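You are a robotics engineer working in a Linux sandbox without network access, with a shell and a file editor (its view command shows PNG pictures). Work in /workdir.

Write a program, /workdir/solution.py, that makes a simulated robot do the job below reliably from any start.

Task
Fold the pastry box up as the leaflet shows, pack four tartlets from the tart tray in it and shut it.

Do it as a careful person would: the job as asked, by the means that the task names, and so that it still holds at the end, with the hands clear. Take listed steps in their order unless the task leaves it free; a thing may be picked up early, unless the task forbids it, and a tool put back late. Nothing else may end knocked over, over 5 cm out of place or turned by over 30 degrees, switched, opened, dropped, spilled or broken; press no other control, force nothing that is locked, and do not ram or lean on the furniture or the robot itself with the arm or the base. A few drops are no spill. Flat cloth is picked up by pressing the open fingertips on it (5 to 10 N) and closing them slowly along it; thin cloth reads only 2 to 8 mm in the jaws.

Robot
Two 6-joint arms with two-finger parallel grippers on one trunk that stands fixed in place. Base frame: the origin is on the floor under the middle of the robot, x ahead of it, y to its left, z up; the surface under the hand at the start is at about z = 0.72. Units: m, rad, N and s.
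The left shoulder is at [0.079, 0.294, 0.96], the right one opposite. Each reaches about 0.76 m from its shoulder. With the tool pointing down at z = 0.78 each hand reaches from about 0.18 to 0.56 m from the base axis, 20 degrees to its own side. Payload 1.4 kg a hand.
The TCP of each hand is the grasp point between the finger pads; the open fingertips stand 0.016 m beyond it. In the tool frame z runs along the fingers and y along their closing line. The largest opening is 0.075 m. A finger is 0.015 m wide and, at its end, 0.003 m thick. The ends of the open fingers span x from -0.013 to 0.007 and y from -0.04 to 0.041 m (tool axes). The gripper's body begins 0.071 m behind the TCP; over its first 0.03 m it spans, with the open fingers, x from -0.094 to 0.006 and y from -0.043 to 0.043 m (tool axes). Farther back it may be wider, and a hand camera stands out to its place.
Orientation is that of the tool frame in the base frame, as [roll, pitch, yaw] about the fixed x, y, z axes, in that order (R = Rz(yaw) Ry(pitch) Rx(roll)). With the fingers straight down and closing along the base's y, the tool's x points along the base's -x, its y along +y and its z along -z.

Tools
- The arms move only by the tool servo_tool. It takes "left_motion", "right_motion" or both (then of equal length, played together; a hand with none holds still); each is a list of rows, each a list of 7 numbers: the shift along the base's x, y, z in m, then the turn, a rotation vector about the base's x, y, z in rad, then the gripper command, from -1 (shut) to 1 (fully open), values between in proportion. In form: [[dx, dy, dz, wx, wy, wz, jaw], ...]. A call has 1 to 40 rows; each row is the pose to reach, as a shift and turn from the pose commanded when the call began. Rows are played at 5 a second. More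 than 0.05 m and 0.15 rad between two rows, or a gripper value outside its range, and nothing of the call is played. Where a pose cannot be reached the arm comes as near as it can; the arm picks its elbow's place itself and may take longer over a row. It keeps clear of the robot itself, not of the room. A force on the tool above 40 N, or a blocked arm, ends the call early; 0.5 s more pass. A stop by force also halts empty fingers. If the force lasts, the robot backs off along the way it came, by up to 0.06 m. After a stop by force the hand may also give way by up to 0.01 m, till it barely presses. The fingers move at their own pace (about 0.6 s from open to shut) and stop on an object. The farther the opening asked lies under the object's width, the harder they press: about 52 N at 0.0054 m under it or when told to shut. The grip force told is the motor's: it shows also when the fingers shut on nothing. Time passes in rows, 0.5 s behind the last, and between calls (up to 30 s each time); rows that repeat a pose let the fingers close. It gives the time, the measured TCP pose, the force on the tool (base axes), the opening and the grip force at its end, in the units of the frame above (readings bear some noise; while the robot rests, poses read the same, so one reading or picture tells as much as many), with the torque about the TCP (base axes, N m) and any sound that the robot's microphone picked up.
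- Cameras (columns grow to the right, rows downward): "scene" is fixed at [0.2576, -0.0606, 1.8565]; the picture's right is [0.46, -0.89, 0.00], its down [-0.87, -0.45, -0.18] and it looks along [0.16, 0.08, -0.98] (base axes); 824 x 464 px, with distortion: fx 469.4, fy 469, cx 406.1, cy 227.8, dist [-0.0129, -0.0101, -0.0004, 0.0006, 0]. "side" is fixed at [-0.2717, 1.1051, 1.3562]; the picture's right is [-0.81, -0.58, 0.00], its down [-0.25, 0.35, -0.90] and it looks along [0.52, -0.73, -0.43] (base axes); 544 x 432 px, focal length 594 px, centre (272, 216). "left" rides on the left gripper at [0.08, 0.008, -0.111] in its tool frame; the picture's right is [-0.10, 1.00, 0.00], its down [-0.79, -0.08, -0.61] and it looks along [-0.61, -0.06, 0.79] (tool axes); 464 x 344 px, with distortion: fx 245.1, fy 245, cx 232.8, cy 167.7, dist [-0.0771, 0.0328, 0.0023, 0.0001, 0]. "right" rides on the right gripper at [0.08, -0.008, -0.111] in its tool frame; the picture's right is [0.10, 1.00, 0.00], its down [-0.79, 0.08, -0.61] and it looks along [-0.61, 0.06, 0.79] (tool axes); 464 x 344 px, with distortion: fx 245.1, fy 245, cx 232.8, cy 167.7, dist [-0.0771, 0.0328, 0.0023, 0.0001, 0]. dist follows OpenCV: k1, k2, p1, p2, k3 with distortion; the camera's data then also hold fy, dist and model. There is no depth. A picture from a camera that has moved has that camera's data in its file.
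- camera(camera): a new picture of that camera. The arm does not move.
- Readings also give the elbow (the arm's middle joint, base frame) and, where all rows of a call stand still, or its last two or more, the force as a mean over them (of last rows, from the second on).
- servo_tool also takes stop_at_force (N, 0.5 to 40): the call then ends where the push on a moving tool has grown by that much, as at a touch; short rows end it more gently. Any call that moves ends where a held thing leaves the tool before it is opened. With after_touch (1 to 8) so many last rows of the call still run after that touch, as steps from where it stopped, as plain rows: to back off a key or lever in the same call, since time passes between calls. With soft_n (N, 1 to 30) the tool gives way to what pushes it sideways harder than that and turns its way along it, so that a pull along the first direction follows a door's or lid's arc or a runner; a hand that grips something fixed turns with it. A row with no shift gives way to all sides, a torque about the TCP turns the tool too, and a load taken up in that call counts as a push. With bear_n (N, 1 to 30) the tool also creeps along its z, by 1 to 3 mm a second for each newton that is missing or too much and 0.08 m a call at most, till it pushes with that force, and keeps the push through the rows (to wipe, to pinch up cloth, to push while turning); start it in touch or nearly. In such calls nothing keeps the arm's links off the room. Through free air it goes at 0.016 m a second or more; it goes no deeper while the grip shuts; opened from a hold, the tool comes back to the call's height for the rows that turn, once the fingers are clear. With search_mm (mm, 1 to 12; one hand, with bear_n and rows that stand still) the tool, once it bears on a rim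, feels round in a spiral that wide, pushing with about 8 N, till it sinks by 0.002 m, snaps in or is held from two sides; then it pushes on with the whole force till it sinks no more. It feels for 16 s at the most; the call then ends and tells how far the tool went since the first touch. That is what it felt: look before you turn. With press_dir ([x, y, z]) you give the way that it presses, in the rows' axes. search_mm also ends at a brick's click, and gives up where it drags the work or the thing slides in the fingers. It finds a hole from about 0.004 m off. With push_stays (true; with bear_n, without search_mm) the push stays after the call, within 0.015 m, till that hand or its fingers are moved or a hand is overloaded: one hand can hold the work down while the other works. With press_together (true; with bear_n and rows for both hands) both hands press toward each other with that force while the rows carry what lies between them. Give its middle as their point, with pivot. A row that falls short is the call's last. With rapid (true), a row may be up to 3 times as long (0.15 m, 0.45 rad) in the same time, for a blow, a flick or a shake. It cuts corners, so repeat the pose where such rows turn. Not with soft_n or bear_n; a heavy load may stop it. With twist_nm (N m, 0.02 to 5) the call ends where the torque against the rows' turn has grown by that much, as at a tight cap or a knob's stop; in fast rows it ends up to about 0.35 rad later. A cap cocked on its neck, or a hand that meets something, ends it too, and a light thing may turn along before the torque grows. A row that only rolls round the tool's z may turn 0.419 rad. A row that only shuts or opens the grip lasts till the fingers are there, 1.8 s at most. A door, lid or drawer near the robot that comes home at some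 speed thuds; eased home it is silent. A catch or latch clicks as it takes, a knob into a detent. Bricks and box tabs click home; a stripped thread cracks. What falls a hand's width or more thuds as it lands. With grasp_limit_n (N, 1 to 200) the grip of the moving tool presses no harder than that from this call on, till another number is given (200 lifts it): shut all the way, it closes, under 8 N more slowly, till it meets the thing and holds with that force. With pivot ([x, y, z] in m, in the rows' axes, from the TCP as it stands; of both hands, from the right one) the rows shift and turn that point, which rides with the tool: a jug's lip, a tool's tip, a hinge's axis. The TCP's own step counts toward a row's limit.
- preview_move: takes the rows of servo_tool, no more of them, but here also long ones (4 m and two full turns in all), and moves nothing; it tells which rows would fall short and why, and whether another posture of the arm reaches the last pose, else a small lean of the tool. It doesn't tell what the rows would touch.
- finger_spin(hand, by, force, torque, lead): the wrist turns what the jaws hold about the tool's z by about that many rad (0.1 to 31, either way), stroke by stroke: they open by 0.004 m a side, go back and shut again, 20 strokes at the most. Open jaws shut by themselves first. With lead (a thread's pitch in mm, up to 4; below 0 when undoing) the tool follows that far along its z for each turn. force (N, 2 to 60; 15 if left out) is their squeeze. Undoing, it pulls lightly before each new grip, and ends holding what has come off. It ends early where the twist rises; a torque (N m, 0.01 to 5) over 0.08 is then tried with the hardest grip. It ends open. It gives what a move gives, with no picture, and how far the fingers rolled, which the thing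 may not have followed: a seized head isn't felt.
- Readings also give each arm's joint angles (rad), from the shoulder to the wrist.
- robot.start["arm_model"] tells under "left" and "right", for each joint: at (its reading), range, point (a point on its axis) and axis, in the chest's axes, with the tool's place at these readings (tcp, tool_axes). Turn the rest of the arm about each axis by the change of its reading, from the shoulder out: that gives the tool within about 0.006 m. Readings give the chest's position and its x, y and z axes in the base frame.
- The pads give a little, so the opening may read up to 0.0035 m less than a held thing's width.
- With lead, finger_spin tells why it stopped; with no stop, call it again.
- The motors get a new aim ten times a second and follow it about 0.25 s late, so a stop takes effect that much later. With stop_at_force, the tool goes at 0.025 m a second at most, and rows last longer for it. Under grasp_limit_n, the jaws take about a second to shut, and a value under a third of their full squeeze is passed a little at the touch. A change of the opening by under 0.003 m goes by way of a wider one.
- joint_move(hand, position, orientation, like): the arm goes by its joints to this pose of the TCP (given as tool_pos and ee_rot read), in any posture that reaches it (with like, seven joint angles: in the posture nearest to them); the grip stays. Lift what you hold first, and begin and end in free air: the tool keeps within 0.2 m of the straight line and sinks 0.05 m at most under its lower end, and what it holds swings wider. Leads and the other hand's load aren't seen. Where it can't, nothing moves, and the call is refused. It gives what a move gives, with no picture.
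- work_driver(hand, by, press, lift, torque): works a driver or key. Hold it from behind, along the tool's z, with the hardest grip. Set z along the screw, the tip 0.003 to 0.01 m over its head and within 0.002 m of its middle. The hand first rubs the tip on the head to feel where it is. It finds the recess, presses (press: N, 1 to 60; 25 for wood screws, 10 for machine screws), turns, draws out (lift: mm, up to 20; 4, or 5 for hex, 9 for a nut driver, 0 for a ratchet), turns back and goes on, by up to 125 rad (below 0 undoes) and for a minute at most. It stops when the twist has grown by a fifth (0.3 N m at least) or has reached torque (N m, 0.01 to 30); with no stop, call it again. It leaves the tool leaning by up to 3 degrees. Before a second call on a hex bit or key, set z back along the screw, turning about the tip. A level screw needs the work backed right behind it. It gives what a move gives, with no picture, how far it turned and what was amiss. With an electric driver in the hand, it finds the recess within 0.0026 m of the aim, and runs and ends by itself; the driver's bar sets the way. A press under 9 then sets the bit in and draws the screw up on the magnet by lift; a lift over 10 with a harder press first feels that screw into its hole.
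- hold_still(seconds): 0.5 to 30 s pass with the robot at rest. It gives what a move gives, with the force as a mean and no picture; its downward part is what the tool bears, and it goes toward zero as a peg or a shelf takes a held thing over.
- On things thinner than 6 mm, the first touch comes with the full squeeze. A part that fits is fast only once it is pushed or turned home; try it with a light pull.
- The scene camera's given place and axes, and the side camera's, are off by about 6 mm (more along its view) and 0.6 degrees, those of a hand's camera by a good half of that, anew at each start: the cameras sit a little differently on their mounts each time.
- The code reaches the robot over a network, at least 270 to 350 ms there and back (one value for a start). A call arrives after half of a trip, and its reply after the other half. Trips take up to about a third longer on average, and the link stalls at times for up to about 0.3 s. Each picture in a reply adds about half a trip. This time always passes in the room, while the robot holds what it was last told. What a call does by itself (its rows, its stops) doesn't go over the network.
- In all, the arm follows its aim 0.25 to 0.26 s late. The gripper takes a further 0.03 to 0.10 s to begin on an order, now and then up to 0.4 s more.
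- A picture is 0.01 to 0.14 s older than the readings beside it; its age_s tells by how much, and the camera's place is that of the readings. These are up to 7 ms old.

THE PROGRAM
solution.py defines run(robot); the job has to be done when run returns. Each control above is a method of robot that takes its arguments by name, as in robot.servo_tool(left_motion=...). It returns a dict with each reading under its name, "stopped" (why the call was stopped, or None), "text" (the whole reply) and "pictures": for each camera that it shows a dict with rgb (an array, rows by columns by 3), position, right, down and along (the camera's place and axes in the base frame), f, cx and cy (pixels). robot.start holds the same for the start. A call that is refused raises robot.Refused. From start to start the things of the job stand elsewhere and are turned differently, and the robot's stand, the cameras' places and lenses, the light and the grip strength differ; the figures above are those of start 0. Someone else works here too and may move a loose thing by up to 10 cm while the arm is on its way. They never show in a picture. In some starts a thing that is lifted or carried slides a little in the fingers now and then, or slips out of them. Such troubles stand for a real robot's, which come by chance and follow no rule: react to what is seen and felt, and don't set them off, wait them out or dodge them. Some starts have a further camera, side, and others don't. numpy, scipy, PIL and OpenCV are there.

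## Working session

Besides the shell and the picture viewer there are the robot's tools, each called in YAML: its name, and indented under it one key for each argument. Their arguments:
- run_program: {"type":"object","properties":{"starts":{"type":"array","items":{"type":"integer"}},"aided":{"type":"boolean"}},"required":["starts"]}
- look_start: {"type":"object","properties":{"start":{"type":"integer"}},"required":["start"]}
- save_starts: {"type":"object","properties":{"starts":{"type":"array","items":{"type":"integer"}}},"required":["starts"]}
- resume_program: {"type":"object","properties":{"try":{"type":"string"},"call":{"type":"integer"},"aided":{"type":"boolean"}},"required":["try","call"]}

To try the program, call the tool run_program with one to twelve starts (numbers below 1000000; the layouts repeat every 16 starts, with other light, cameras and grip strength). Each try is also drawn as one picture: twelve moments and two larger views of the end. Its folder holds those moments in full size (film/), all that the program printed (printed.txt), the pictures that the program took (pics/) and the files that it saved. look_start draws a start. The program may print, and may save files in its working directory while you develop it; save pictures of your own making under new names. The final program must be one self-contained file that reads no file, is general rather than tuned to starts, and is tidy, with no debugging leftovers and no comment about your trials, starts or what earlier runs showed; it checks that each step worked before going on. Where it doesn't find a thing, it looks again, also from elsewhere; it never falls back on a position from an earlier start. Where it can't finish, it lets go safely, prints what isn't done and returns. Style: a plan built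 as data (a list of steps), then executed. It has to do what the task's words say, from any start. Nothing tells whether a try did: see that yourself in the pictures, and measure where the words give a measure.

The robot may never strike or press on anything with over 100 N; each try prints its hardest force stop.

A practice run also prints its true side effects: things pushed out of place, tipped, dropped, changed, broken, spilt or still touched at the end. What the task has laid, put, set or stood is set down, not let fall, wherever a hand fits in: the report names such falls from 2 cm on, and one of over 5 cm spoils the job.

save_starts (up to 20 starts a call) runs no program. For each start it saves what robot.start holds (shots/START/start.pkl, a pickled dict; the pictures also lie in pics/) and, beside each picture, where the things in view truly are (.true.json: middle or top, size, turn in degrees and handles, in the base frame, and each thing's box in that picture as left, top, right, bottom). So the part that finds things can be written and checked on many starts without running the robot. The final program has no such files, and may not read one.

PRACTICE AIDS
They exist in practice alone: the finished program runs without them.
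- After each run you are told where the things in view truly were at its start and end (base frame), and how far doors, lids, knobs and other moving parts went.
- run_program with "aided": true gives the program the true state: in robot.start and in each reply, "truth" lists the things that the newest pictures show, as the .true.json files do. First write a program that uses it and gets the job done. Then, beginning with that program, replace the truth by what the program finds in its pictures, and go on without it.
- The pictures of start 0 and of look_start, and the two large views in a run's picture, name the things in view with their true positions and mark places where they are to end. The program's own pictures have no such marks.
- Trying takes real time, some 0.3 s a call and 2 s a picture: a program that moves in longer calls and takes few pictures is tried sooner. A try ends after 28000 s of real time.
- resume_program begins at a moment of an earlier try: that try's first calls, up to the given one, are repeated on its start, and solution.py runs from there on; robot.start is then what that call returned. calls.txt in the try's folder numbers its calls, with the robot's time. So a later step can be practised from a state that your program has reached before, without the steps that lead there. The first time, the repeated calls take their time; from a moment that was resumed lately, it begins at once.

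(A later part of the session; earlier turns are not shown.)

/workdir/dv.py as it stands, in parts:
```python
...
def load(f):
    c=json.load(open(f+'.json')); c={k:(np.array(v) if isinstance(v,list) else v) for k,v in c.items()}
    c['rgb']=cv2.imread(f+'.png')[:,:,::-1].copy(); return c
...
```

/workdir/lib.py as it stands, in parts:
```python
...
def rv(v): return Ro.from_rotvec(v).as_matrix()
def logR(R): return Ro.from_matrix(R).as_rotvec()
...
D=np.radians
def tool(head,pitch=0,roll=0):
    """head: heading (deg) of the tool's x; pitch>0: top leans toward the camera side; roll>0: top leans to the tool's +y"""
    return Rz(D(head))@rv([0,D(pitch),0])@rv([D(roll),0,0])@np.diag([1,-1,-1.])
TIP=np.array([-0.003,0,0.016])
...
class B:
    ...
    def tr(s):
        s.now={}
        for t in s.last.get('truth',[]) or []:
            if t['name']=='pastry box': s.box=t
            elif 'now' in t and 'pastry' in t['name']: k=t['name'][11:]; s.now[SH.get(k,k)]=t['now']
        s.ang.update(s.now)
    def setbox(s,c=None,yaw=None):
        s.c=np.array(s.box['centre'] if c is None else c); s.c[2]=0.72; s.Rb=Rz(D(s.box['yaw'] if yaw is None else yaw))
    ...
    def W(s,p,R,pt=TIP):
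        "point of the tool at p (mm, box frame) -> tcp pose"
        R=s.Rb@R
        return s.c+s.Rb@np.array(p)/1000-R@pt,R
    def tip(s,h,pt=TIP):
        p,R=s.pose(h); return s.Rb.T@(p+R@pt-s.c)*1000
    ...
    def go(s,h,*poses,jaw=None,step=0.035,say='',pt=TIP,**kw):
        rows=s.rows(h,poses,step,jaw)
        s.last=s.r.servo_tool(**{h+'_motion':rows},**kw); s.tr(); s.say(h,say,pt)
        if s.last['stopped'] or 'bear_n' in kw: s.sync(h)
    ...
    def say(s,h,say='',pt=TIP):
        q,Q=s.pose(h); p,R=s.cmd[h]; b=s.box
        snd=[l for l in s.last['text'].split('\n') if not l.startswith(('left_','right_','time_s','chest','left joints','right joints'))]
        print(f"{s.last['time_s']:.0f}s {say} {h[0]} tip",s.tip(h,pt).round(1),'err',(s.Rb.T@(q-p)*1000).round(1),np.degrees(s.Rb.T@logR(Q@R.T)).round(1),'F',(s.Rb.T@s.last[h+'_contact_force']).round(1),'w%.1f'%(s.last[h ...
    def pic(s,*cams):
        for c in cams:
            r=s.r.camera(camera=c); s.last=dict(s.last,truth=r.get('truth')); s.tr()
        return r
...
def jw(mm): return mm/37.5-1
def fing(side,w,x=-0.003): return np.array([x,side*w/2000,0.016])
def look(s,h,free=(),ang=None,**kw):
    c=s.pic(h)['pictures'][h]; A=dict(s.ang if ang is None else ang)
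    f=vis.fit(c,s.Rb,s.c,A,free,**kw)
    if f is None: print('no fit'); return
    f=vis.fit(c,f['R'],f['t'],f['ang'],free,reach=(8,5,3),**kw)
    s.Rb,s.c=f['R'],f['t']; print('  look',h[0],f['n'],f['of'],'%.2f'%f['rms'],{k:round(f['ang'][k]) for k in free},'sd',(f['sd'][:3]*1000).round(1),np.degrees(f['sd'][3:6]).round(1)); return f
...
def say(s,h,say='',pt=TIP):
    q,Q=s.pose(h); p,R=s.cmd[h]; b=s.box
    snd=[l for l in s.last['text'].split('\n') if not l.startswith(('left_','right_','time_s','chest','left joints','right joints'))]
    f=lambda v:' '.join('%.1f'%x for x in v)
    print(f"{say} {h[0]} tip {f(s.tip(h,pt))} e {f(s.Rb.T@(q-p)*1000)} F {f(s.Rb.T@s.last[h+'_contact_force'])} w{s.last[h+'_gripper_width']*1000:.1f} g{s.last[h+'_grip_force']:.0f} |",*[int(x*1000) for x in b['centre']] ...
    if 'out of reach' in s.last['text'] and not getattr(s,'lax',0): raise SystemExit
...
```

resume_program:
  try: "020_start9"
  call: 35
  aided: true

```text
start 9: the program ran to its end; ended at 95 s after 27 calls; force stops 0; side effects: none; picture: runs/021_start9/film.png
truly, at the start (base frame, m): pastry box middle [0.423, 0.003, 0.721], turned 8.0 degrees; tartlet middle [0.617, -0.223, 0.733], turned 126.0 degrees; pastry box inside top [0.423, 0.005, 0.723], turned 8.0 degrees; tartlet middle [0.541, -0.232, 0.733], turned 149.0 degrees; tartlet middle [0.689, -0.198, 0.733], turned 103.0 degrees; tartlet middle [0.468, -0.257, 0.733], turned 172.0 degrees; pastry box left front ear middle [0.338, -0.115, 0.721], turned to 0.0 degrees (shut 90.0, open 0.0); pastry box left side middle [0.324, -0.01, 0.721], turned to 0.0 degrees (shut 90.0, open 0.0); pastry box left back ear middle [0.31, 0.094, 0.721], turned to 0.0 degrees (shut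 90.0, open 0.0); pastry box inner wall middle [0.443, -0.144, 0.721], turned to 0.0 degrees (shut 90.0, open 0.0); pastry box wall top middle [0.44, -0.123, 0.721], turned to 0.0 degrees (shut 90.0, open 0.0); pastry box front wall middle [0.437, -0.101, 0.721], turned to -0.0 degrees (shut 90.0, open 0.0); pastry box back wall middle [0.409, 0.108, 0.721], turned to -0.0 degrees (shut 90.0, open 0.0); pastry box left lid wing middle [0.305, 0.197, 0.721], turned to 0.0 degrees (shut 90.0, open 0.0); pastry box lid middle [0.395, 0.207, 0.721], turned to 0.0 degrees (shut 90.0, open 0.0); tart tray middle [0.579, -0.227, 0.724], turned 103.0 degrees
truly, at the end (base frame, m): pastry box middle [0.408, 0.022, 0.721], turned 17.0 degrees; tartlet middle [0.617, -0.223, 0.733], turned 126.0 degrees; pastry box inside top [0.407, 0.024, 0.723], turned 17.0 degrees; tartlet middle [0.541, -0.232, 0.733], turned 149.0 degrees; tartlet middle [0.689, -0.198, 0.733], turned 103.0 degrees; tartlet middle [0.468, -0.257, 0.733], turned 172.0 degrees; pastry box left side middle [0.313, -0.006, 0.73], turned to 25.8 degrees (shut 90.0, open 0.0); pastry box left front ear middle [0.344, -0.107, 0.729], turned to -0.0 degrees (shut 90.0, open 0.0); pastry box left back ear middle [0.284, 0.094, 0.729], turned to 0.1 degrees (shut 90.0, open 0.0); pastry box front wall middle [0.438, -0.079, 0.722], turned to 0.2 degrees (shut 90.0, open 0.0); pastry box back wall middle [0.377, 0.123, 0.722], turned to 0.0 degrees (shut 90.0, open 0.0); pastry box wall top middle [0.444, -0.1, 0.722], turned to 0.0 degrees (shut 90.0, open 0.0); pastry box inner wall middle [0.45, -0.12, 0.722], turned to -0.0 degrees (shut 90.0, open 0.0); pastry box right side middle [0.504, 0.051, 0.722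], turned to 0.4 degrees (shut 90.0, open 0.0); pastry box right front ear middle [0.534, -0.051, 0.722], turned to 0.2 degrees (shut 90.0, open 0.0); pastry box right back ear middle [0.473, 0.151, 0.722], turned to 0.3 degrees (shut 90.0, open 0.0)
truly, parts that move: pastry box left front ear turns from 90 (shut) to 0 (open) degrees: 0 at the start, 0 to 0 on the way, -0 at the end; pastry box left side turns from 90 (shut) to 0 (open) degrees: 0 at the start, 0 to 71.7 on the way, 25.8 at the end; pastry box left back ear turns from 90 (shut) to 0 (open) degrees: 0 at the start, 0 to 0.1 on the way, 0.1 at the end; pastry box inner wall turns from 90 (shut) to 0 (open) degrees: 0 at the start, 0 to 0 on the way, -0 at the end; pastry box wall top turns from 90 (shut) to 0 (open) degrees: 0 at the start, 0 to 0 on the way, 0 at the end; pastry box front wall turns from 90 (shut) to 0 (open) degrees: -0 at the start, -0 to 0.3 on the way, 0.2 at the end; pastry box back wall turns from 90 (shut) to 0 (open) degrees: -0 at the start, -0 to 0.1 on the way, 0 at the end; pastry box left lid wing turns from 90 (shut) to 0 (open) degrees: 0 at the start, 0 to 0 on the way, -0 at the end
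 392 15 721 10 0 LS18  
shut l tip -64.1 -10.3 -0.9 e 10.6 0.1 19.0 F -1.2 1.0 6.8 w35.0 g4 | 392 15 721 10 0 LS26  
roll 0 l tip -72.2 -12.9 -4.5 e 4.8 -2.6 16.6 F -2.0 1.3 5.0 w27.3 g4 | 395 16 721 11 0 LS50  
roll 15 l tip -74.8 -14.4 -4.9 e 2.5 -4.1 16.8 F -3.3 3.9 6.8 w19.5 g8 | 394 18 721 14 0 LS72  
ease l tip -79.1 -13.5 0.1 e -4.1 0.8 5.1 F -0.4 0.3 1.1 w59.3 g0 | 402 22 721 15 0 LS34  
 l tip -89.4 -10.3 49.6 e 0.6 -0.2 -0.5 F 0.5 -2.2 -0.5 w59.2 g0 | 402 22 721 15 0 LS34  
  look l 110 119 0.52 {'LS': 33} sd [1.3 2.4 1.6] [0.3 0.4 0.3]
 l tip -103.1 -2.9 50.0 e 0.5 -0.3 -0.5 F 0.3 -2.2 -0.5 w59.2 g0 | 402 22 721 15 0 LS34  
 l tip -87.4 -12.5 18.4 e -1.5 -2.4 5.7 F -0.5 3.3 2.0 w43.4 g0 | 412 28 725 19 2 LS24  
grip l tip -85.5 -13.3 17.4 e 0.4 -3.1 4.7 F -0.0 -0.2 -0.2 w0.0 g38 | 416 32 721 20 0 LS26  
   T [0.02 0.03 0.01]
70 l tip -85.1 -11.5 16.3 e 0.2 -1.4 3.4 F -1.1 2.0 -0.6 w0.0 g39 | 416 32 721 20 0 LS26  
   T [ 0.   -0.08  0.01]
open l tip -85.8 -12.3 16.4 e -0.4 -2.1 3.5 F -0.5 2.0 1.0 w50.0 g0 | 406 22 730 17 6 LS23  
   T [-0.02 -0.   -0.04]
shut l tip -84.6 -12.6 17.1 e 0.8 -2.4 4.2 F 0.3 0.9 0.0 w0.0 g39 | 408 22 721 17 0 LS26  
90 l tip -80.5 -12.6 17.3 e 0.7 -2.3 3.7 F 0.4 0.6 0.3 w0.0 g38 | 408 22 721 17 0 LS26  
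   T [ 0.05 -0.05  0.04]
open l tip -81.1 -11.0 15.7 e 0.2 -0.8 2.1 F 0.3 -0.1 -0.3 w50.3 g0 | 408 22 721 17 0 LS26  
   T [-0.    0.03  0.  ]
shut l tip -80.9 -10.9 15.9 e 0.4 -0.6 2.3 F -1.0 0.4 -0.1 w0.0 g41 | 408 22 721 17 0 LS26  
105 l tip -77.0 -13.0 16.8 e 1.1 -2.8 3.7 F 2.4 -2.6 -0.8 w0.0 g41 | 408 22 721 17 0 LS26  
   T [ 0.04 -0.05  0.02]
open l tip -76.5 -12.9 17.2 e 1.6 -2.8 4.1 F -1.3 0.9 0.4 w50.4 g0 | 408 22 721 17 0 LS26  
   T [-0.04 -0.01  0.02]
shut l tip -76.8 -11.9 16.0 e 1.3 -1.8 3.0 F -0.2 -0.7 -0.5 w0.2 g41 | 408 22 721 17 0 LS26  
120 l tip -74.1 -12.2 15.3 e 1.1 -2.0 3.5 F -3.7 4.8 1.0 w0.2 g41 | 408 22 721 17 0 LS26  
   T [ 0.01 -0.09  0.01]
open l tip -74.0 -12.5 15.7 e 1.2 -2.3 3.9 F -0.7 0.3 0.2 w50.0 g0 | 408 22 721 17 0 LS26  
   T [-0.02 -0.01 -0.02]
shut l tip -73.9 -12.4 15.7 e 1.3 -2.3 3.9 F -1.5 1.2 0.0 w0.1 g39 | 408 22 721 17 0 LS26  
!! reach left (array([-0.6512,  1.6213,  0.2402,  1.7866,  0.9453,  0.7709]), np.float64(0.5310121530356018))
135 l tip -72.5 -12.9 11.6 e -1.3 -2.8 3.1 F 0.1 -0.6 -0.2 w0.1 g38 | 408 22 721 17 0 LS26  left hand out of reach, approached as far as the arm can: row 3 (row 3: joint 4 at its end (1 is at the shoulder); short by 0.004 m and 0.122 rad)
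```

```bash
cd /workdir && cat > solution.py <<'E'
import sys; sys.path.insert(0,'/workdir')
from lib import *
def run(robot):
    b=B(robot); W=b.W; h='left'; H=95; y=-10
    def bend(r0,rolls,hold=0,d=12):
        b.pic(h); b.setbox()
        R=tool(H,0,r0); w=62; I=fing(1,w)
        b.go(h,W([-81.5+d,y,50],R,I),jaw=jw(w),pt=I)
        b.look(h,free=('LS',))
        b.go(h,W([-81.5+d-4,y,-25],R,I),pt=I,step=0.008)
        b.go(h,W([-81.5+d-4,y,-25],R,fing(1,45)),jaw=-1,grasp_limit_n=7,pt=I,say='shut')
        for a in rolls:
            w=b.last[h+'_gripper_width']*1000; I=fing(1,w)
            b.go(h,W([-81.5+d-4,y,-25],tool(H,0,a),I),pt=I,step=0.006,say=f'roll {a}')
        if hold: b.last=robot.hold_still(seconds=hold); b.tr(); b.say(h,'held')
        w=b.last[h+'_gripper_width']*1000; x=b.tip(h,fing(1,w))[0]
        b.go(h,W([x,y,0],tool(H,0,a),fing(1,w)))
        b.go(h,W([x,y,6],tool(H,0,a),fing(1,70))+(jw(70),),step=0.008,say='OPEN')
        b.go(h,W([x+10,y,55],tool(H,0,0),fing(1,70)),say='UP')
    import lib,builtins
    old=b.say
    b.say=lambda h,say='',pt=TIP: old(h,say,pt) if say else None
    bend(-15,(0,15))
    bend(-3,(8,15),20)
    bend(-3,(15,25,32))
    bend(-3,(15,25,32),20)
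    b.last=robot.hold_still(seconds=30); b.tr(); b.say(h,'later')
    b.pic('side')
E
```

```text
(no output)
```

resume_program:
  try: "020_start9"
  call: 35
  aided: true

```text
start 9: the program ran to its end; ended at 187 s after 46 calls; force stops 0; side effects: none; picture: runs/022_start9/film.png
truly, at the start (base frame, m): pastry box middle [0.423, 0.003, 0.721], turned 8.0 degrees; tartlet middle [0.617, -0.223, 0.733], turned 126.0 degrees; pastry box inside top [0.423, 0.005, 0.723], turned 8.0 degrees; tartlet middle [0.541, -0.232, 0.733], turned 149.0 degrees; tartlet middle [0.689, -0.198, 0.733], turned 103.0 degrees; tartlet middle [0.468, -0.257, 0.733], turned 172.0 degrees; pastry box left front ear middle [0.338, -0.115, 0.721], turned to 0.0 degrees (shut 90.0, open 0.0); pastry box left side middle [0.324, -0.01, 0.721], turned to 0.0 degrees (shut 90.0, open 0.0); pastry box left back ear middle [0.31, 0.094, 0.721], turned to 0.0 degrees (shut 90.0, open 0.0); pastry box inner wall middle [0.443, -0.144, 0.721], turned to 0.0 degrees (shut 90.0, open 0.0); pastry box wall top middle [0.44, -0.123, 0.721], turned to 0.0 degrees (shut 90.0, open 0.0); pastry box front wall middle [0.437, -0.101, 0.721], turned to -0.0 degrees (shut 90.0, open 0.0); pastry box back wall middle [0.409, 0.108, 0.721], turned to -0.0 degrees (shut 90.0, open 0.0); pastry box left lid wing middle [0.305, 0.197, 0.721], turned to 0.0 degrees (shut 90.0, open 0.0); pastry box lid middle [0.395, 0.207, 0.721], turned to 0.0 degrees (shut 90.0, open 0.0); tart tray middle [0.579, -0.227, 0.724], turned 103.0 degrees
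truly, at the end (base frame, m): pastry box middle [0.412, 0.039, 0.721], turned 23.0 degrees; tartlet middle [0.617, -0.223, 0.733], turned 126.0 degrees; pastry box inside top [0.411, 0.041, 0.723], turned 23.0 degrees; tartlet middle [0.541, -0.232, 0.733], turned 149.0 degrees; tartlet middle [0.689, -0.198, 0.733], turned 103.0 degrees; tartlet middle [0.468, -0.257, 0.733], turned 172.0 degrees; pastry box left side middle [0.321, 0.001, 0.73], turned to 25.4 degrees (shut 90.0, open 0.0); pastry box left front ear middle [0.362, -0.096, 0.729], turned to -0.0 degrees (shut 90.0, open 0.0); pastry box left back ear middle [0.281, 0.098, 0.729], turned to 0.1 degrees (shut 90.0, open 0.0); pastry box front wall middle [0.453, -0.058, 0.722], turned to 0.3 degrees (shut 90.0, open 0.0); pastry box back wall middle [0.372, 0.136, 0.722], turned to 0.0 degrees (shut 90.0, open 0.0); pastry box wall top middle [0.461, -0.078, 0.722], turned to -0.0 degrees (shut 90.0, open 0.0); pastry box inner wall middle [0.469, -0.098, 0.722], turned to -0.0 degrees (shut 90.0, open 0.0); pastry box right side middle [0.504, 0.078, 0.722], turned to 0.4 degrees (shut 90.0, open 0.0); tart tray middle [0.579, -0.227, 0.724], turned 103.0 degrees; pastry box left lid wing middle [0.248, 0.196, 0.722], turned to -0.0 degrees (shut 90.0, open 0.0)
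truly, parts that move: pastry box left front ear turns from 90 (shut) to 0 (open) degrees: 0 at the start, 0 to 0 on the way, -0 at the end; pastry box left side turns from 90 (shut) to 0 (open) degrees: 0 at the start, 0 to 53.7 on the way, 25.4 at the end; pastry box left back ear turns from 90 (shut) to 0 (open) degrees: 0 at the start, 0 to 0.1 on the way, 0.1 at the end; pastry box inner wall turns from 90 (shut) to 0 (open) degrees: 0 at the start, 0 to 0 on the way, -0 at the end; pastry box wall top turns from 90 (shut) to 0 (open) degrees: 0 at the start, 0 to 0 on the way, -0 at the end; pastry box front wall turns from 90 (shut) to 0 (open) degrees: -0 at the start, -0 to 0.3 on the way, 0.3 at the end; pastry box back wall turns from 90 (shut) to 0 (open) degrees: -0 at the start, -0 to 0.2 on the way, 0 at the end; pastry box left lid wing turns from 90 (shut) to 0 (open) degrees: 0 at the start, 0 to 0 on the way, -0 at the end
6.8 w45.0 g5 | 391 16 721 9 0 LS19  
roll 0 l tip -68.9 -11.1 -4.0 e 3.9 -1.0 20.0 F -4.0 2.9 8.0 w34.8 g6 | 393 16 721 10 0 LS42  
roll 15 l tip -74.4 -13.4 -3.0 e -1.1 -3.4 21.9 F -0.5 0.5 6.6 w29.2 g8 | 398 19 721 12 0 LS45  
OPEN l tip -108.8 -11.8 14.8 e 1.8 1.1 -0.2 F 1.8 -2.2 -1.2 w69.9 g0 | 399 23 722 14 0 LS25  
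UP l tip -101.3 -12.4 54.5 e 0.6 0.7 -0.5 F 1.6 -2.1 -1.0 w69.9 g0 | 399 23 722 14 0 LS25  
  look l 94 99 0.51 {'LS': 22} sd [1.2 2.2 2.3] [0.9 0.6 0.2]
shut l tip -66.0 -9.4 -4.1 e -1.2 -0.4 19.8 F -2.6 1.0 8.1 w50.9 g5 | 398 22 721 14 0 LS26  
roll 8 l tip -73.3 -13.2 -5.2 e -0.1 -3.1 19.4 F -0.2 -0.9 7.4 w36.3 g2 | 404 24 721 15 0 LS33  
roll 15 l tip -79.3 -13.6 -4.2 e -5.7 -3.4 20.8 F -3.4 2.3 7.3 w32.1 g7 | 405 24 721 15 0 LS42  
held l tip -96.4 -15.1 0.4 e -5.4 -3.5 20.7 F -2.1 0.4 7.4 w32.1 g7 | 405 25 721 16 0 LS42  
OPEN l tip -113.5 -12.6 14.2 e 1.2 0.4 -0.9 F 3.1 -3.5 -0.7 w70.0 g0 | 402 32 721 18 0 LS25  
UP l tip -104.8 -12.3 54.6 e 1.0 0.8 -0.4 F -0.8 -0.0 0.5 w70.0 g0 | 402 32 721 18 0 LS25  
  look l 96 99 0.50 {'LS': 23} sd [1.3 2.2 2.4] [0.9 0.6 0.2]
shut l tip -68.3 -9.6 -3.8 e -3.5 -0.4 20.3 F -3.7 -0.4 7.8 w51.0 g8 | 401 31 721 18 0 LS25  
roll 15 l tip -75.1 -13.3 -4.3 e -1.7 -3.4 20.6 F 0.3 -3.8 5.6 w32.7 g7 | 407 33 721 19 0 LS30  
roll 25 l tip -82.5 -13.4 -2.5 e -8.5 -3.3 22.6 F -0.7 -2.5 4.5 w32.6 g6 | 407 33 721 19 0 LS42  
roll 32 l tip -82.7 -11.9 -2.5 e -8.7 -2.0 22.7 F -4.0 4.6 6.3 w32.5 g6 | 407 33 721 20 0 LS49  
OPEN l tip -112.5 -11.8 23.7 e -0.3 0.8 -0.8 F 2.4 -4.7 -1.1 w69.7 g0 | 408 34 721 20 0 LS25  
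UP l tip -106.5 -13.4 54.5 e 1.0 -0.3 -0.5 F 1.4 -4.0 -1.2 w69.7 g0 | 408 34 721 20 0 LS25  
  look l 96 101 0.53 {'LS': 22} sd [1.4 2.2 2.3] [0.8 0.6 0.2]
shut l tip -71.6 -10.5 -3.3 e -6.4 -1.2 21.6 F 0.6 0.3 9.1 w53.4 g0 | 407 33 722 20 0 LS25  
roll 15 l tip -75.3 -14.9 -5.2 e -1.9 -4.8 19.7 F 2.2 -4.3 5.7 w33.4 g8 | 411 34 721 21 0 LS36  
roll 25 l tip -83.3 -14.2 -3.5 e -9.4 -4.0 21.6 F -4.8 5.3 7.5 w33.5 g6 | 411 34 721 21 0 LS48  
roll 32 l tip -82.5 -13.6 -3.1 e -8.5 -3.6 22.0 F -4.5 4.7 6.1 w32.9 g4 | 411 35 721 21 0 LS54  
held l tip -95.0 -15.6 7.9 e -7.2 -4.2 23.8 F -0.1 -2.4 6.9 w29.3 g6 | 413 38 721 22 0 LS48  
OPEN l tip -111.0 -11.2 24.0 e 1.2 1.4 -0.5 F 1.1 -0.9 -1.3 w70.1 g0 | 412 39 721 23 0 LS25  
UP l tip -107.4 -13.1 55.0 e 0.3 -0.1 -0.0 F 1.3 -2.5 0.2 w70.1 g0 | 412 39 721 23 0 LS25  
later l tip -107.6 -12.8 55.0 e 0.0 0.2 -0.0 F 0.8 -1.1 0.1 w70.1 g0 | 412 39 721 23 0 LS25
```

```bash
cd /workdir && tail -1 runs/022_start9/calls.txt && cat > solution.py <<'E'
import sys; sys.path.insert(0,'/workdir')
from lib import *
def run(robot):
    b=B(robot); W=b.W; h='left'; H=90; y=0
    b.pic(h); b.setbox()
    def at(a,r=12): return W([-81.5-r*np.cos(D(a)),y,1.5+r*np.sin(D(a))],tool(H,0,a-90))
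    def T(): print('   T',(b.Rb.T@b.last[h+'_ft_torque']).round(2))
    R=tool(H,0,-30); O=fing(-1,30)
    b.go(h,W([-140,y,40],R,O),jaw=jw(30),pt=O)
    b.look(h,free=('LS',))
    b.go(h,W([-130,y,4],R,O),W([-112,y,3],R,O),pt=O,step=0.008)
    b.pic('side')
    b.go(h,W([-100,y,10],R),jaw=-1,grasp_limit_n=200,say='grip')
    for a in (60,90,110,130,145):
        b.go(h,at(a,14),jaw=-1,step=0.01,say=f'{a}'); T()
    b.pic(h,'side')
    b.go(h,at(a,45),jaw=jw(20),step=0.01,say=f'open')
    b.go(h,W([-100,y,80],tool(H)),jaw=jw(50),say=f'up')
    b.pic(h,'side'); b.say(h)
E
```

```text
81 186.6 s camera
```

resume_program:
  try: "022_start9"
  call: 81
  aided: true

```text
start 9: the program ran to its end; ended at 201 s after 11 calls; force stops 0; side effects: none; picture: runs/023_start9/film.png
truly, at the start (base frame, m): pastry box middle [0.423, 0.003, 0.721], turned 8.0 degrees; tartlet middle [0.617, -0.223, 0.733], turned 126.0 degrees; pastry box inside top [0.423, 0.005, 0.723], turned 8.0 degrees; tartlet middle [0.541, -0.232, 0.733], turned 149.0 degrees; tartlet middle [0.689, -0.198, 0.733], turned 103.0 degrees; tartlet middle [0.468, -0.257, 0.733], turned 172.0 degrees; pastry box left front ear middle [0.338, -0.115, 0.721], turned to 0.0 degrees (shut 90.0, open 0.0); pastry box left side middle [0.324, -0.01, 0.721], turned to 0.0 degrees (shut 90.0, open 0.0); pastry box left back ear middle [0.31, 0.094, 0.721], turned to 0.0 degrees (shut 90.0, open 0.0); pastry box inner wall middle [0.443, -0.144, 0.721], turned to 0.0 degrees (shut 90.0, open 0.0); pastry box wall top middle [0.44, -0.123, 0.721], turned to 0.0 degrees (shut 90.0, open 0.0); pastry box front wall middle [0.437, -0.101, 0.721], turned to -0.0 degrees (shut 90.0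, open 0.0); pastry box back wall middle [0.409, 0.108, 0.721], turned to -0.0 degrees (shut 90.0, open 0.0); pastry box left lid wing middle [0.305, 0.197, 0.721], turned to 0.0 degrees (shut 90.0, open 0.0); pastry box lid middle [0.395, 0.207, 0.721], turned to 0.0 degrees (shut 90.0, open 0.0); tart tray middle [0.579, -0.227, 0.724], turned 103.0 degrees
truly, at the end (base frame, m): pastry box middle [0.427, 0.058, 0.722], turned 26.0 degrees; tartlet middle [0.617, -0.223, 0.733], turned 126.0 degrees; pastry box inside top [0.427, 0.059, 0.723], turned 26.0 degrees; tartlet middle [0.541, -0.232, 0.733], turned 149.0 degrees; tartlet middle [0.689, -0.198, 0.733], turned 103.0 degrees; tartlet middle [0.468, -0.257, 0.733], turned 172.0 degrees; pastry box left side middle [0.34, 0.015, 0.731], turned to 31.4 degrees (shut 90.0, open 0.0); pastry box left back ear middle [0.294, 0.109, 0.731], turned to 0.1 degrees (shut 90.0, open 0.0); pastry box left front ear middle [0.387, -0.08, 0.731], turned to -0.0 degrees (shut 90.0, open 0.0); pastry box back wall middle [0.381, 0.152, 0.722], turned to -0.0 degrees (shut 90.0, open 0.0); pastry box front wall middle [0.474, -0.037, 0.722], turned to 0.1 degrees (shut 90.0, open 0.0); pastry box wall top middle [0.483, -0.056, 0.722], turned to -0.0 degrees (shut 90.0, open 0.0); pastry box inner wall middle [0.493, -0.076, 0.722], turned to -0.0 degrees (shut 90.0, open 0.0); pastry box right side middle [0.517, 0.102, 0.722], turned to 0.5 degrees (shut 90.0, open 0.0); pastry box left lid wing middle [0.254, 0.204, 0.721], turned to -0.0 degrees (shut 90.0, open 0.0); pastry box right back ear middle [0.471, 0.196, 0.722], turned to 0.2 degrees (shut 90.0, open 0.0)
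truly, parts that move: pastry box left front ear turns from 90 (shut) to 0 (open) degrees: 0 at the start, 0 to 0 on the way, -0 at the end; pastry box left side turns from 90 (shut) to 0 (open) degrees: 0 at the start, 0 to 63.2 on the way, 31.4 at the end; pastry box left back ear turns from 90 (shut) to 0 (open) degrees: 0 at the start, 0 to 0.1 on the way, 0.1 at the end; pastry box inner wall turns from 90 (shut) to 0 (open) degrees: 0 at the start, 0 to 0 on the way, -0 at the end; pastry box wall top turns from 90 (shut) to 0 (open) degrees: 0 at the start, 0 to 0 on the way, -0 at the end; pastry box front wall turns from 90 (shut) to 0 (open) degrees: -0 at the start, -0 to 0.2 on the way, 0.1 at the end; pastry box back wall turns from 90 (shut) to 0 (open) degrees: -0 at the start, -0 to 0.2 on the way, -0 at the end; pastry box left lid wing turns from 90 (shut) to 0 (open) degrees: 0 at the start, 0 to 0 on the way, -0 at the end
 l tip -139.3 -3.5 46.1 e 0.5 -3.2 6.0 F 0.6 -2.1 0.5 w47.8 g0 | 406 46 721 25 0 LS35  
  look l 93 125 0.41 {'LS': 33} sd [2.8 6.3 3.2] [0.7 0.5 1.1]
 l tip -111.1 -2.9 8.6 e 0.5 -2.6 5.6 F -0.5 -1.3 0.9 w30.1 g0 | 407 46 721 26 0 LS35  
grip l tip -98.7 -2.4 15.7 e 1.1 -2.2 5.5 F -0.4 -0.2 0.1 w0.1 g43 | 423 54 721 26 0 LS35  
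60 l tip -88.3 -0.8 16.3 e -0.1 -0.7 2.5 F -0.2 0.5 -0.1 w0.1 g43 | 427 58 722 26 0 LS33  
   T [-0.   -0.01 -0.  ]
90 l tip -81.0 -3.0 19.5 e 0.2 -2.8 4.0 F -0.2 2.1 1.0 w0.1 g43 | 427 58 722 26 0 LS31  
   T [-0.01 -0.04 -0.02]
110 l tip -75.8 -1.4 19.0 e 0.6 -1.3 4.4 F -0.6 2.3 0.7 w0.1 g43 | 427 58 722 26 0 LS31  
   T [-0.01 -0.06  0.03]
130 l tip -72.1 -2.4 15.9 e 0.2 -2.3 3.8 F -3.9 5.5 1.7 w0.1 g43 | 427 58 722 26 0 LS31  
   T [-0.03 -0.1  -0.04]
!! reach left (array([-0.5428,  1.6873,  0.2402,  1.9252,  0.8259,  0.9089]), np.float64(0.5403091699904057))
145 l tip -71.0 -3.3 14.1 e -3.5 -3.0 7.3 F -1.0 0.8 0.6 w0.1 g44 | 427 58 722 26 0 LS31  left hand out of reach, approached as far as the arm can: row 2 (row 2: joint 4 at its end (1 is at the shoulder); short by 0.005 m and 0.122 rad)
```

```bash
cd /workdir && cat t_cal.py && python3 - <<'E'
import pickle
d=pickle.load(open('/workdir/shots/5/start.pkl','rb'))
print([k for k in d]); print(d['arm_model']['left']); print({k:v for k,v in d['pictures']['left'].items() if k!='rgb'})
E
```

```text
import pickle,time,sys
from lib import *
import vis,cv2
from scipy.optimize import least_squares
def fk(h,q):
    az,q2,q4,q5,q6,q7=q
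    R=Rz(az); p=np.array([0.06,0.3*SIDE[h],0.96])+R@[0.02,0,0]; O=[p-R@[0.02,0,0],p]; A=[np.array([0,0,1.])]+[R[:,1]]*3
    R=R@rv([0,q2,0]); p=p+R@[0,0,0.264]; O.append(p)
    R=R@rv([0,q4-np.pi/2,0]); p=p+R@[0.245,0,0.06]; O.append(p)
    R=R@rv([0,q5-np.pi/2,0]); p=p+R@[0,0,-0.074]; O+=[p,p]; A.append(R[:,0])
    R=R@rv([q6-np.pi/2,0,0])@np.diag([-1,1,-1.]); A.append(R[:,2]); R=R@Rz(q7)
    return p+R@[0.044,0,0.1663],R,np.array(O),np.array(A)
if __name__=='__main__':
 for run in('006_start7','006_start11'):
  obs=[]
  for h,(p,R),q,c,cb,Rb in pickle.load(open(f'runs/{run}/cal.pkl','rb')):
    f=vis.fit(c,Rb,cb); f=vis.fit(c,f['R'],f['t'])
    obs.append((h,p,R,c,f,ik(h,p,R)[0]))
  print(np.round([o[3]['col'] for o in obs][::3],2).ravel())
  def tool_true(h,p,R,q,x,mode):
    x=x[3:][(h=='right')*18:][:18]
    p0,R0,O,A=fk(h,q); dq=x[:6].copy()
    r=np.linalg.norm((O[4]-O[0])[:2])
    if mode>=1: dq[1]+=x[12]*(np.sin(q[1])*0.6+ r/0.4*0.4); dq[2]+=x[13]*np.linalg.norm((O[4]-O[2])[:2])/0.25; 
    if mode>=2: dq[0]+=x[14]*(q[0]); dq[3]+=x[15]*(q[3]-1); dq[5]+=x[16]*q[5];dq[4]+=x[17]*(q[4]-1.57)
    p1,R1,_,_=fk(h,q+dq)
    return p1+(p-p0),R1@R0.T@R,x[6:9]/3,x[9:12]
  def res(x,mode,split=False):
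    out=[]
    for h,p,R,c,f,q in obs:
        p1,R1,dc,dr=tool_true(h,p,R,q,x,mode)
        Q=R1@rv(dr)@R.T
        c2=dict(c,position=p1+R1@(R.T@(c['position']-p)+dc),right=Q@c['right'],down=Q@c['down'],along=Q@c['along'])
        X=vis.place(vis.frames({}),f['k'],f['P'])@(Rz(x[2])@Rb).T+cb+[x[0],x[1],0]
        out.append(((vis.project(c2,X)-f['tgt'])*f['nrm']).sum(1)[abs(f['e'])<1.5][::2])
    if split: return out
    sig=np.r_[[.0005,.0005,.005],np.tile([.04]*6+[.009]*3+[.006]*3+[.03]*6,2)]
    return np.r_[np.concatenate(out),3*x/sig]
  for mode in (0,1,2):
    r=least_squares(res,np.zeros(39),args=(mode,),loss='soft_l1',x_scale=.01,max_nfev=12)
    print(mode,np.array([np.sqrt(np.mean(e**2)) for e in res(r.x,mode,True)]).round(1))
    for k in(0,1): x=r.x[3+18*k:21+18*k]; print('    ',np.degrees(x[:6]).round(1),(x[6:9]*333).round(1),np.degrees(x[9:12]).round(1),np.degrees(x[12:]).round(1))
['stopped', 'text', 'time_s', 'left_tool_pos', 'left_ee_rot', 'left_contact_force', 'left_ft_torque', 'left_gripper_width', 'left_grip_force', 'left_joint angles', 'left_elbow', 'right_tool_pos', 'right_ee_rot', 'right_contact_force', 'right_ft_torque', 'right_gripper_width', 'right_grip_force', 'right_joint angles', 'right_elbow', 'chest position', 'chest axes', 'pictures', 'arm_model']
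{'at': [0.60388, 0.38921, 0.0, 1.54374, 1.19625, 1.56137, 0.60074], 'range': [[-2.58309, 3.01942], [-1.53589, 2.05949], [0.0, 0.0], [0.03491, 3.05433], [-1.53589, 1.53589], [0.03491, 3.10669], [-2.05949, 2.05949]], 'point': [[0.06, 0.3, -0.0409], [0.0764, 0.2886, 0.0], [0.0764, 0.2886, 0.0], [0.1589, 0.2317, 0.2443], [0.365, 0.0896, 0.2135], [0.3983, 0.0666, 0.14], [0.3659, 0.0885, 0.1043]], 'axis': [[0.0, 0.0, -1.0], [0.5678, 0.8231, 0.0], [0.0, 0.0, 0.0], [0.5678, 0.8231, 0.0], [0.5678, 0.8231, 0.0], [0.8231, -0.5678, 0.0124], [-0.0049, 0.0148, 0.9999]], 'slides': [False, False, False, False, False, False, False], 'tcp': [0.3226, 0.0867, -0.0269], 'tool_axes': [[-1.0, 0.0031, -0.0049], [0.0032, 0.9999, -0.0148], [0.0049, -0.0148, -0.9999]]}
{'position': array([0.2414, 0.0972, 1.0438]), 'right': array([ 0.0996,  0.9949, -0.0149]), 'down': array([ 0.7831, -0.0692,  0.618 ]), 'along': array([ 0.6138, -0.0733, -0.786 ]), 'f': 245.1, 'cx': 232.8, 'cy': 167.7, 'fy': 245.0, 'dist': array([-0.0771,  0.0328,  0.0023,  0.0001,  0.    ]), 'model': 'radial', 'age_s': 0.081}
```

```bash
cd /workdir && python3 - <<'E'
import cv2,numpy as np
ims=[cv2.imread(f'/workdir/runs/{f}')[130:344,80:384] for f in ['016_start5/pics/002_left.png','013_start9/pics/003_right.png']]
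cv2.imwrite('/workdir/v/a.png',np.hstack([cv2.resize(i,None,fx=2.5,fy=2.5,interpolation=cv2.INTER_CUBIC) for i in ims]))
E
ls runs/016_start5/pics | head -20
```

```text
000_left.json
000_left.png
000_right.json
000_right.png
000_scene.json
000_scene.png
000_side.json
000_side.png
002_left.json
002_left.png
005_left.json
005_left.png
007_left.json
007_left.png
010_left.json
010_left.png
012_left.json
012_left.png
014_left.json
014_left.png
```

View /workdir/v/a.png

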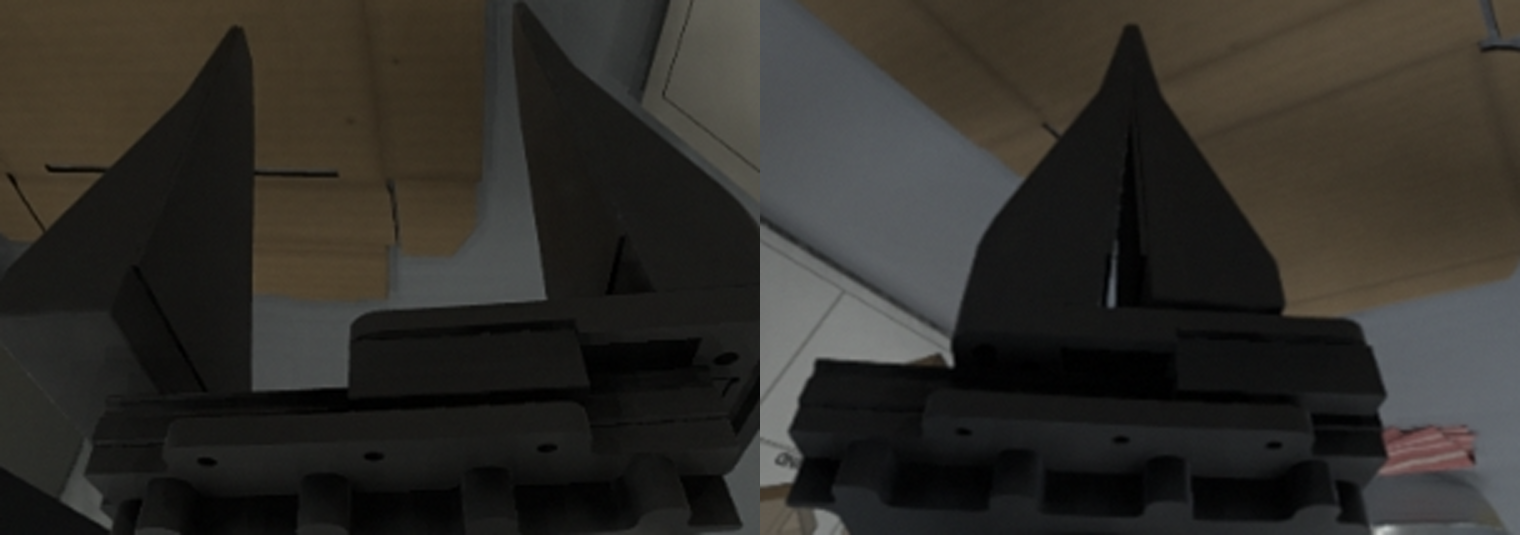

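```bash
cd /workdir && time python3 t_cal.py; python3 - <<'E'
import pickle,numpy as np
from lib import *
for h,(p,R),q,c,cb,Rb in pickle.load(open('runs/006_start7/cal.pkl','rb')): print(h,p,np.round(q,2))
E
```

```text
[ 0.1   0.22 60.62  0.1   0.21 53.59  0.1   0.22 60.02  0.1   0.22 62.11  0.11  0.23 72.27  0.11  0.23 84.01  0.11  0.24 72.31]
0 [1.  1.4 1.3 1.5 1.2 0.6 1.  0.7 1.1 0.6 1.3 0.8 0.8 0.7 0.5 1.1 1.1 1.6 0.6 0.7 0.9]
     [ 0.9  0.4  0.  -0.2 -1.  -2. ] [ 2.8  0.7 -0.3] [-0.7 -0.7 -0. ] [-0. -0. -0.  0. -0.  0.]
     [ 0.9  0.6 -0.1 -0.2 -1.8 -2.7] [-4.  -2.2 -1.4] [-0.3 -0.1 -0. ] [0. 0. 0. 0. 0. 0.]
1 [0.9 0.9 0.7 0.9 1.1 0.6 0.7 0.6 1.1 0.9 0.5 0.7 0.6 0.9 0.5 0.7 1.  1.2 0.6 0.7 0.9]
     [ 0.7 -2.3  0.4 -1.4 -0.6 -1.9] [3.1 3.1 0.6] [-0.2 -0.8 -0. ] [ 1.6  1.8 -0.  -0.   0.   0. ]
     [ 1.   0.4 -0.5 -0.7 -1.6 -2.7] [-4.7 -0.6 -1.6] [0.  0.1 0. ] [-0.2  1.   0.   0.   0.   0. ]
2 [0.9 1.  0.7 1.  1.  0.6 0.7 0.6 1.1 0.9 0.5 0.7 0.6 0.7 0.5 0.5 0.6 0.9 0.5 0.6 0.9]
     [ 0.7 -1.9  0.2 -1.3 -0.6 -1.9] [2.9 3.1 0.6] [-0.2 -0.8 -0. ] [ 1.4  1.6 -0.2 -0.1 -0.   0.1]
     [ 0.5  0.8 -1.5 -0.2 -1.5 -3.1] [-3.9 -0.3 -1.4] [ 0.1 -0.   0.1] [-0.1  1.2  0.5 -0.4  0.2  0.7]
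[ 0.17  0.26 56.38  0.17  0.25 62.06  0.17  0.26 63.99  0.16  0.25 59.38  0.15  0.22 59.7   0.15  0.21 68.81  0.15  0.22 64.42]
0 [ 0.7  1.   1.   1.5  0.7  0.7  0.6  0.6  0.7  0.9  0.8  0.8 13.1 11.6  1.5  1.   1.4  1.   1.4  2.8]
     [ 3.5  0.2  0.8  1.9 -0.9 -0.4] [ 2.9 -1.2 -1.3] [ 0.  -0.4  0. ] [ 0. -0.  0.  0.  0.  0.]
     [ 3.3 -1.4  2.5 -4.8 -2.   3.8] [0.3 0.8 5.2] [-0.2 -0.3  0.2] [0. 0. 0. 0. 0. 0.]
1 [ 0.7  1.   0.8  1.   1.   0.6  0.5  0.5  0.7  0.8  0.5  0.9 13.8  7.6  4.2  1.3  3.   1.3  2.4  2.7]
     [ 2.5 -0.1  0.2  1.3 -0.8 -0.3] [ 3.4 -0.7 -2.3] [ 0.1 -0.5  0. ] [ 0.2  1.3  0.  -0.   0.  -0. ]
     [ 3.9 -7.8 14.5 -7.5 -3.   3.3] [3.9 1.2 8.9] [-0.9 -0.3  2.1] [ 3.6 -7.1  0.   0.   0.   0. ]
2 [ 0.8  1.1  0.8  0.9  0.6  0.6  0.6  0.7  0.9  0.8  0.7  0.9 13.   5.6  4.1  1.   5.4  1.7  1.7  3.5]
     [ 3.7 -0.2 -0.6  1.6 -0.8 -0.3] [ 2.8 -1.1 -0.4] [ 0.  -0.4  0. ] [ 0.3  1.6 -0.5 -0.4 -0.1 -0.1]
     [ 0.6 -7.9  8.1 -1.2 -2.1  3.1] [ 5.8  0.2 31.8] [-0.1 -0.4  0. ] [ 4.8 -7.6  2.9 -4.1 -0.1 -0.6]
left [ 0.3482 -0.0166  0.8872] [0.83 0.86 0.   0.97 1.31 1.57 0.04]
left [ 0.3486 -0.0171  0.7986] [0.83 0.93 0.   1.19 1.01 1.57 0.04]
left [ 0.3326 -0.0926  0.838 ] [ 1.03  1.09  0.    0.74  1.31  1.57 -0.8 ]
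left [ 0.3327 -0.0849  0.8301] [ 0.9   0.74  0.    1.42  0.72  1.23 -0.87]
left [ 0.3993 -0.0889  0.777 ] [ 0.99  1.01  0.    1.19  0.67  1.8  -0.87]
left [0.3657 0.0406 0.8538] [0.66 0.74 0.   1.32 1.08 1.58 0.4 ]
left [0.3631 0.037  0.8538] [0.61 0.61 0.   1.53 1.01 1.58 1.39]
left [0.4003 0.1749 0.8538] [0.25 0.52 0.   1.67 0.96 1.58 1.04]
left [0.4016 0.1769 0.8566] [0.34 0.59 0.   1.56 0.99 1.57 0.08]
left [0.4039 0.1796 0.8549] [ 0.46  0.47  0.    1.75  0.93  1.57 -1.37]
left [0.4461 0.0611 0.7957] [0.58 0.61 0.   1.83 0.19 1.73 0.28]
left [ 0.3508 -0.0154  0.8877] [0.82 0.85 0.   0.98 1.3  1.57 0.04]
right [ 0.3507 -0.0173  0.8866] [0.72 0.71 0.   1.23 1.19 1.57 0.46]
right [ 0.332  -0.076   0.7934] [0.64 0.66 0.   1.72 0.77 1.57 0.38]
right [ 0.3325 -0.0973  0.8342] [ 0.71  0.52  0.    1.77  0.85  1.57 -0.59]
right [ 0.3486 -0.028   0.8312] [ 0.71  0.43  0.    1.92  0.43  1.33 -0.56]
right [ 0.3957 -0.0959  0.7761] [ 0.73  0.67  0.    1.84  0.44  1.86 -0.61]
right [ 0.4078 -0.0985  0.7764] [ 0.51  1.07  0.    1.07  1.25  1.34 -0.83]
right [ 0.3349 -0.074   0.854 ] [0.59 0.51 0.   1.69 0.94 1.57 0.85]
right [ 0.3341 -0.0732  0.8548] [0.57 0.4  0.   1.86 0.89 1.57 1.7 ]
right [ 0.3507 -0.0187  0.8872] [0.72 0.7  0.   1.24 1.19 1.57 0.46]
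real	0m24.320s
user	0m30.130s
sys	0m0.256s
```

```bash
cd /workdir && cat > solution.py <<'E'
import sys; sys.path.insert(0,'/workdir')
from lib import *
import re
def run(robot):
    b=B(robot)
    b.go('right',(np.array([0.36,-0.25,0.9]),tool(180)))
    b.go('left',(np.array([0.36,0.25,0.9]),tool(180)))
    def row(h,p,R,j): p0,R0=b.cmd[h]; return [float(x) for x in list(p-p0)+list(logR(R@R0.T))+[j]]
    def lean(a,R): return rv([-D(a),0,0])@R
    for j in (1,-1):
     for ln in (0,15,30):
      out=[]
      for hl,hr in ((180,180),(90,-90),(135,-135),(90,180),(225,135),(60,-60),(180,-90)):
        RL,RR=lean(ln,tool(hl)),lean(-ln,tool(hr)); L=[];Rr=[]
        for k in range(30):
            d=0.3-0.01*k
            L.append(row('left',np.array([0.38,d/2,0.74]),RL,j)); Rr.append(row('right',np.array([0.38,-d/2,0.74]),RR,j))
        t=robot.preview_move(left_motion=L,right_motion=Rr)['text']
        m=re.search(r'\(row (\d+): ([^;]*);',t)
        out.append(f'{hl},{hr}:'+(f"{300-10*(int(m[1])-1)}{'' if 'other arm' in m[2] else m[2][:9]}" if m else 'free'))
      print(j,ln,' '.join(out))
E
```

```text
(no output)
```

run_program:
  starts: [9]
  aided: true

```text
start 9: the program ran to its end; ended at 19 s after 44 calls; force stops 0; side effects: none; picture: runs/024_start9/film.png
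truly, at the start (base frame, m): pastry box middle [0.423, 0.003, 0.721], turned 8.0 degrees; tartlet middle [0.617, -0.223, 0.733], turned 126.0 degrees; pastry box inside top [0.423, 0.005, 0.723], turned 8.0 degrees; tartlet middle [0.541, -0.232, 0.733], turned 149.0 degrees; tartlet middle [0.689, -0.198, 0.733], turned 103.0 degrees; tartlet middle [0.468, -0.257, 0.733], turned 172.0 degrees; pastry box left front ear middle [0.338, -0.115, 0.721], turned to 0.0 degrees (shut 90.0, open 0.0); pastry box left side middle [0.324, -0.01, 0.721], turned to 0.0 degrees (shut 90.0, open 0.0); pastry box left back ear middle [0.31, 0.094, 0.721], turned to 0.0 degrees (shut 90.0, open 0.0); pastry box inner wall middle [0.443, -0.144, 0.721], turned to 0.0 degrees (shut 90.0, open 0.0); pastry box wall top middle [0.44, -0.123, 0.721], turned to 0.0 degrees (shut 90.0, open 0.0); pastry box front wall middle [0.437, -0.101, 0.721], turned to -0.0 degrees (shut 90.0, open 0.0); pastry box back wall middle [0.409, 0.108, 0.721], turned to -0.0 degrees (shut 90.0, open 0.0); pastry box left lid wing middle [0.305, 0.197, 0.721], turned to 0.0 degrees (shut 90.0, open 0.0); pastry box lid middle [0.395, 0.207, 0.721], turned to 0.0 degrees (shut 90.0, open 0.0); tart tray middle [0.579, -0.227, 0.724], turned 103.0 degrees
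truly, at the end (base frame, m): pastry box middle [0.423, 0.003, 0.721], turned 8.0 degrees; tartlet middle [0.617, -0.223, 0.733], turned 126.0 degrees; pastry box inside top [0.423, 0.005, 0.723], turned 8.0 degrees; tartlet middle [0.541, -0.232, 0.733], turned 149.0 degrees; tartlet middle [0.689, -0.198, 0.733], turned 103.0 degrees; tartlet middle [0.468, -0.257, 0.733], turned 172.0 degrees; pastry box lid flap middle [0.383, 0.302, 0.721], turned to 0.0 degrees (shut 90.0, open 0.0); pastry box lid middle [0.395, 0.207, 0.721], turned to 0.0 degrees (shut 90.0, open 0.0); pastry box left lid wing middle [0.305, 0.197, 0.721], turned to 0.0 degrees (shut 90.0, open 0.0); pastry box right lid wing middle [0.485, 0.222, 0.721], turned to 0.0 degrees (shut 90.0, open 0.0); pastry box inner wall middle [0.443, -0.144, 0.721], turned to 0.0 degrees (shut 90.0, open 0.0); pastry box left front ear middle [0.338, -0.115, 0.721], turned to 0.0 degrees (shut 90.0, open 0.0); pastry box wall top middle [0.44, -0.123, 0.721], turned to 0.0 degrees (shut 90.0, open 0.0); pastry box back wall middle [0.409, 0.108, 0.721], turned to -0.0 degrees (shut 90.0, open 0.0); pastry box left back ear middle [0.31, 0.094, 0.721], turned to 0.0 degrees (shut 90.0, open 0.0); pastry box front wall middle [0.437, -0.101, 0.721], turned to -0.0 degrees (shut 90.0, open 0.0)
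truly, parts that move: pastry box left front ear turns from 90 (shut) to 0 (open) degrees: 0 at the start, 0 to 0 on the way, 0 at the end; pastry box left side turns from 90 (shut) to 0 (open) degrees: 0 at the start, 0 to 0 on the way, 0 at the end; pastry box left back ear turns from 90 (shut) to 0 (open) degrees: 0 at the start, 0 to 0 on the way, 0 at the end; pastry box inner wall turns from 90 (shut) to 0 (open) degrees: 0 at the start, 0 to 0 on the way, 0 at the end; pastry box wall top turns from 90 (shut) to 0 (open) degrees: 0 at the start, 0 to 0 on the way, 0 at the end; pastry box front wall turns from 90 (shut) to 0 (open) degrees: -0 at the start, -0 to -0 on the way, -0 at the end; pastry box back wall turns from 90 (shut) to 0 (open) degrees: -0 at the start, -0 to -0 on the way, -0 at the end; pastry box left lid wing turns from 90 (shut) to 0 (open) degrees: 0 at the start, 0 to 0 on the way, 0 at the end
 r tip -98.2 -241.4 164.6 e -3.5 0.8 0.6 F -1.7 0.1 -1.3 w74.9 g0 | 423 3 721 8 0   
 l tip -23.5 253.3 166.0 e 1.5 0.3 2.0 F 0.1 -1.3 1.0 w74.9 g0 | 423 3 721 8 0   
1 0 180,180:free 90,-90:240 135,-135:free 90,180:160 225,135:free 60,-60:230 180,-90:160
1 15 180,180:free 90,-90:150 135,-135:120 90,180:70 225,135:free 60,-60:140 180,-90:70
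1 30 180,180:free 90,-90:free 135,-135:30 90,180:free 225,135:free 60,-60:50 180,-90:free
-1 0 180,180:free 90,-90:240 135,-135:free 90,180:160 225,135:free 60,-60:230 180,-90:160
-1 15 180,180:free 90,-90:150 135,-135:120 90,180:70 225,135:free 60,-60:140 180,-90:70
-1 30 180,180:free 90,-90:free 135,-135:30 90,180:free 225,135:free 60,-60:50 180,-90:free
```

```bash
cd /workdir && python3 - <<'E'
s=open('solution.py').read()
s=s.replace("for j in (1,-1):","for j in (1,):").replace("        m=re.search(r'\\(row (\\d+): ([^;]*);',t)","        m=re.search(r'\\(row (\\d+): ([^;]*);',t)\n        if (not m and ln<30) or (hl,hr,ln)==(90,180,0): print(hl,hr,ln,re.sub(r'(\\d+, ){3,}','..',t)[:400])")
open('solution.py','w').write(s)
E
```

```text
(no output)
```

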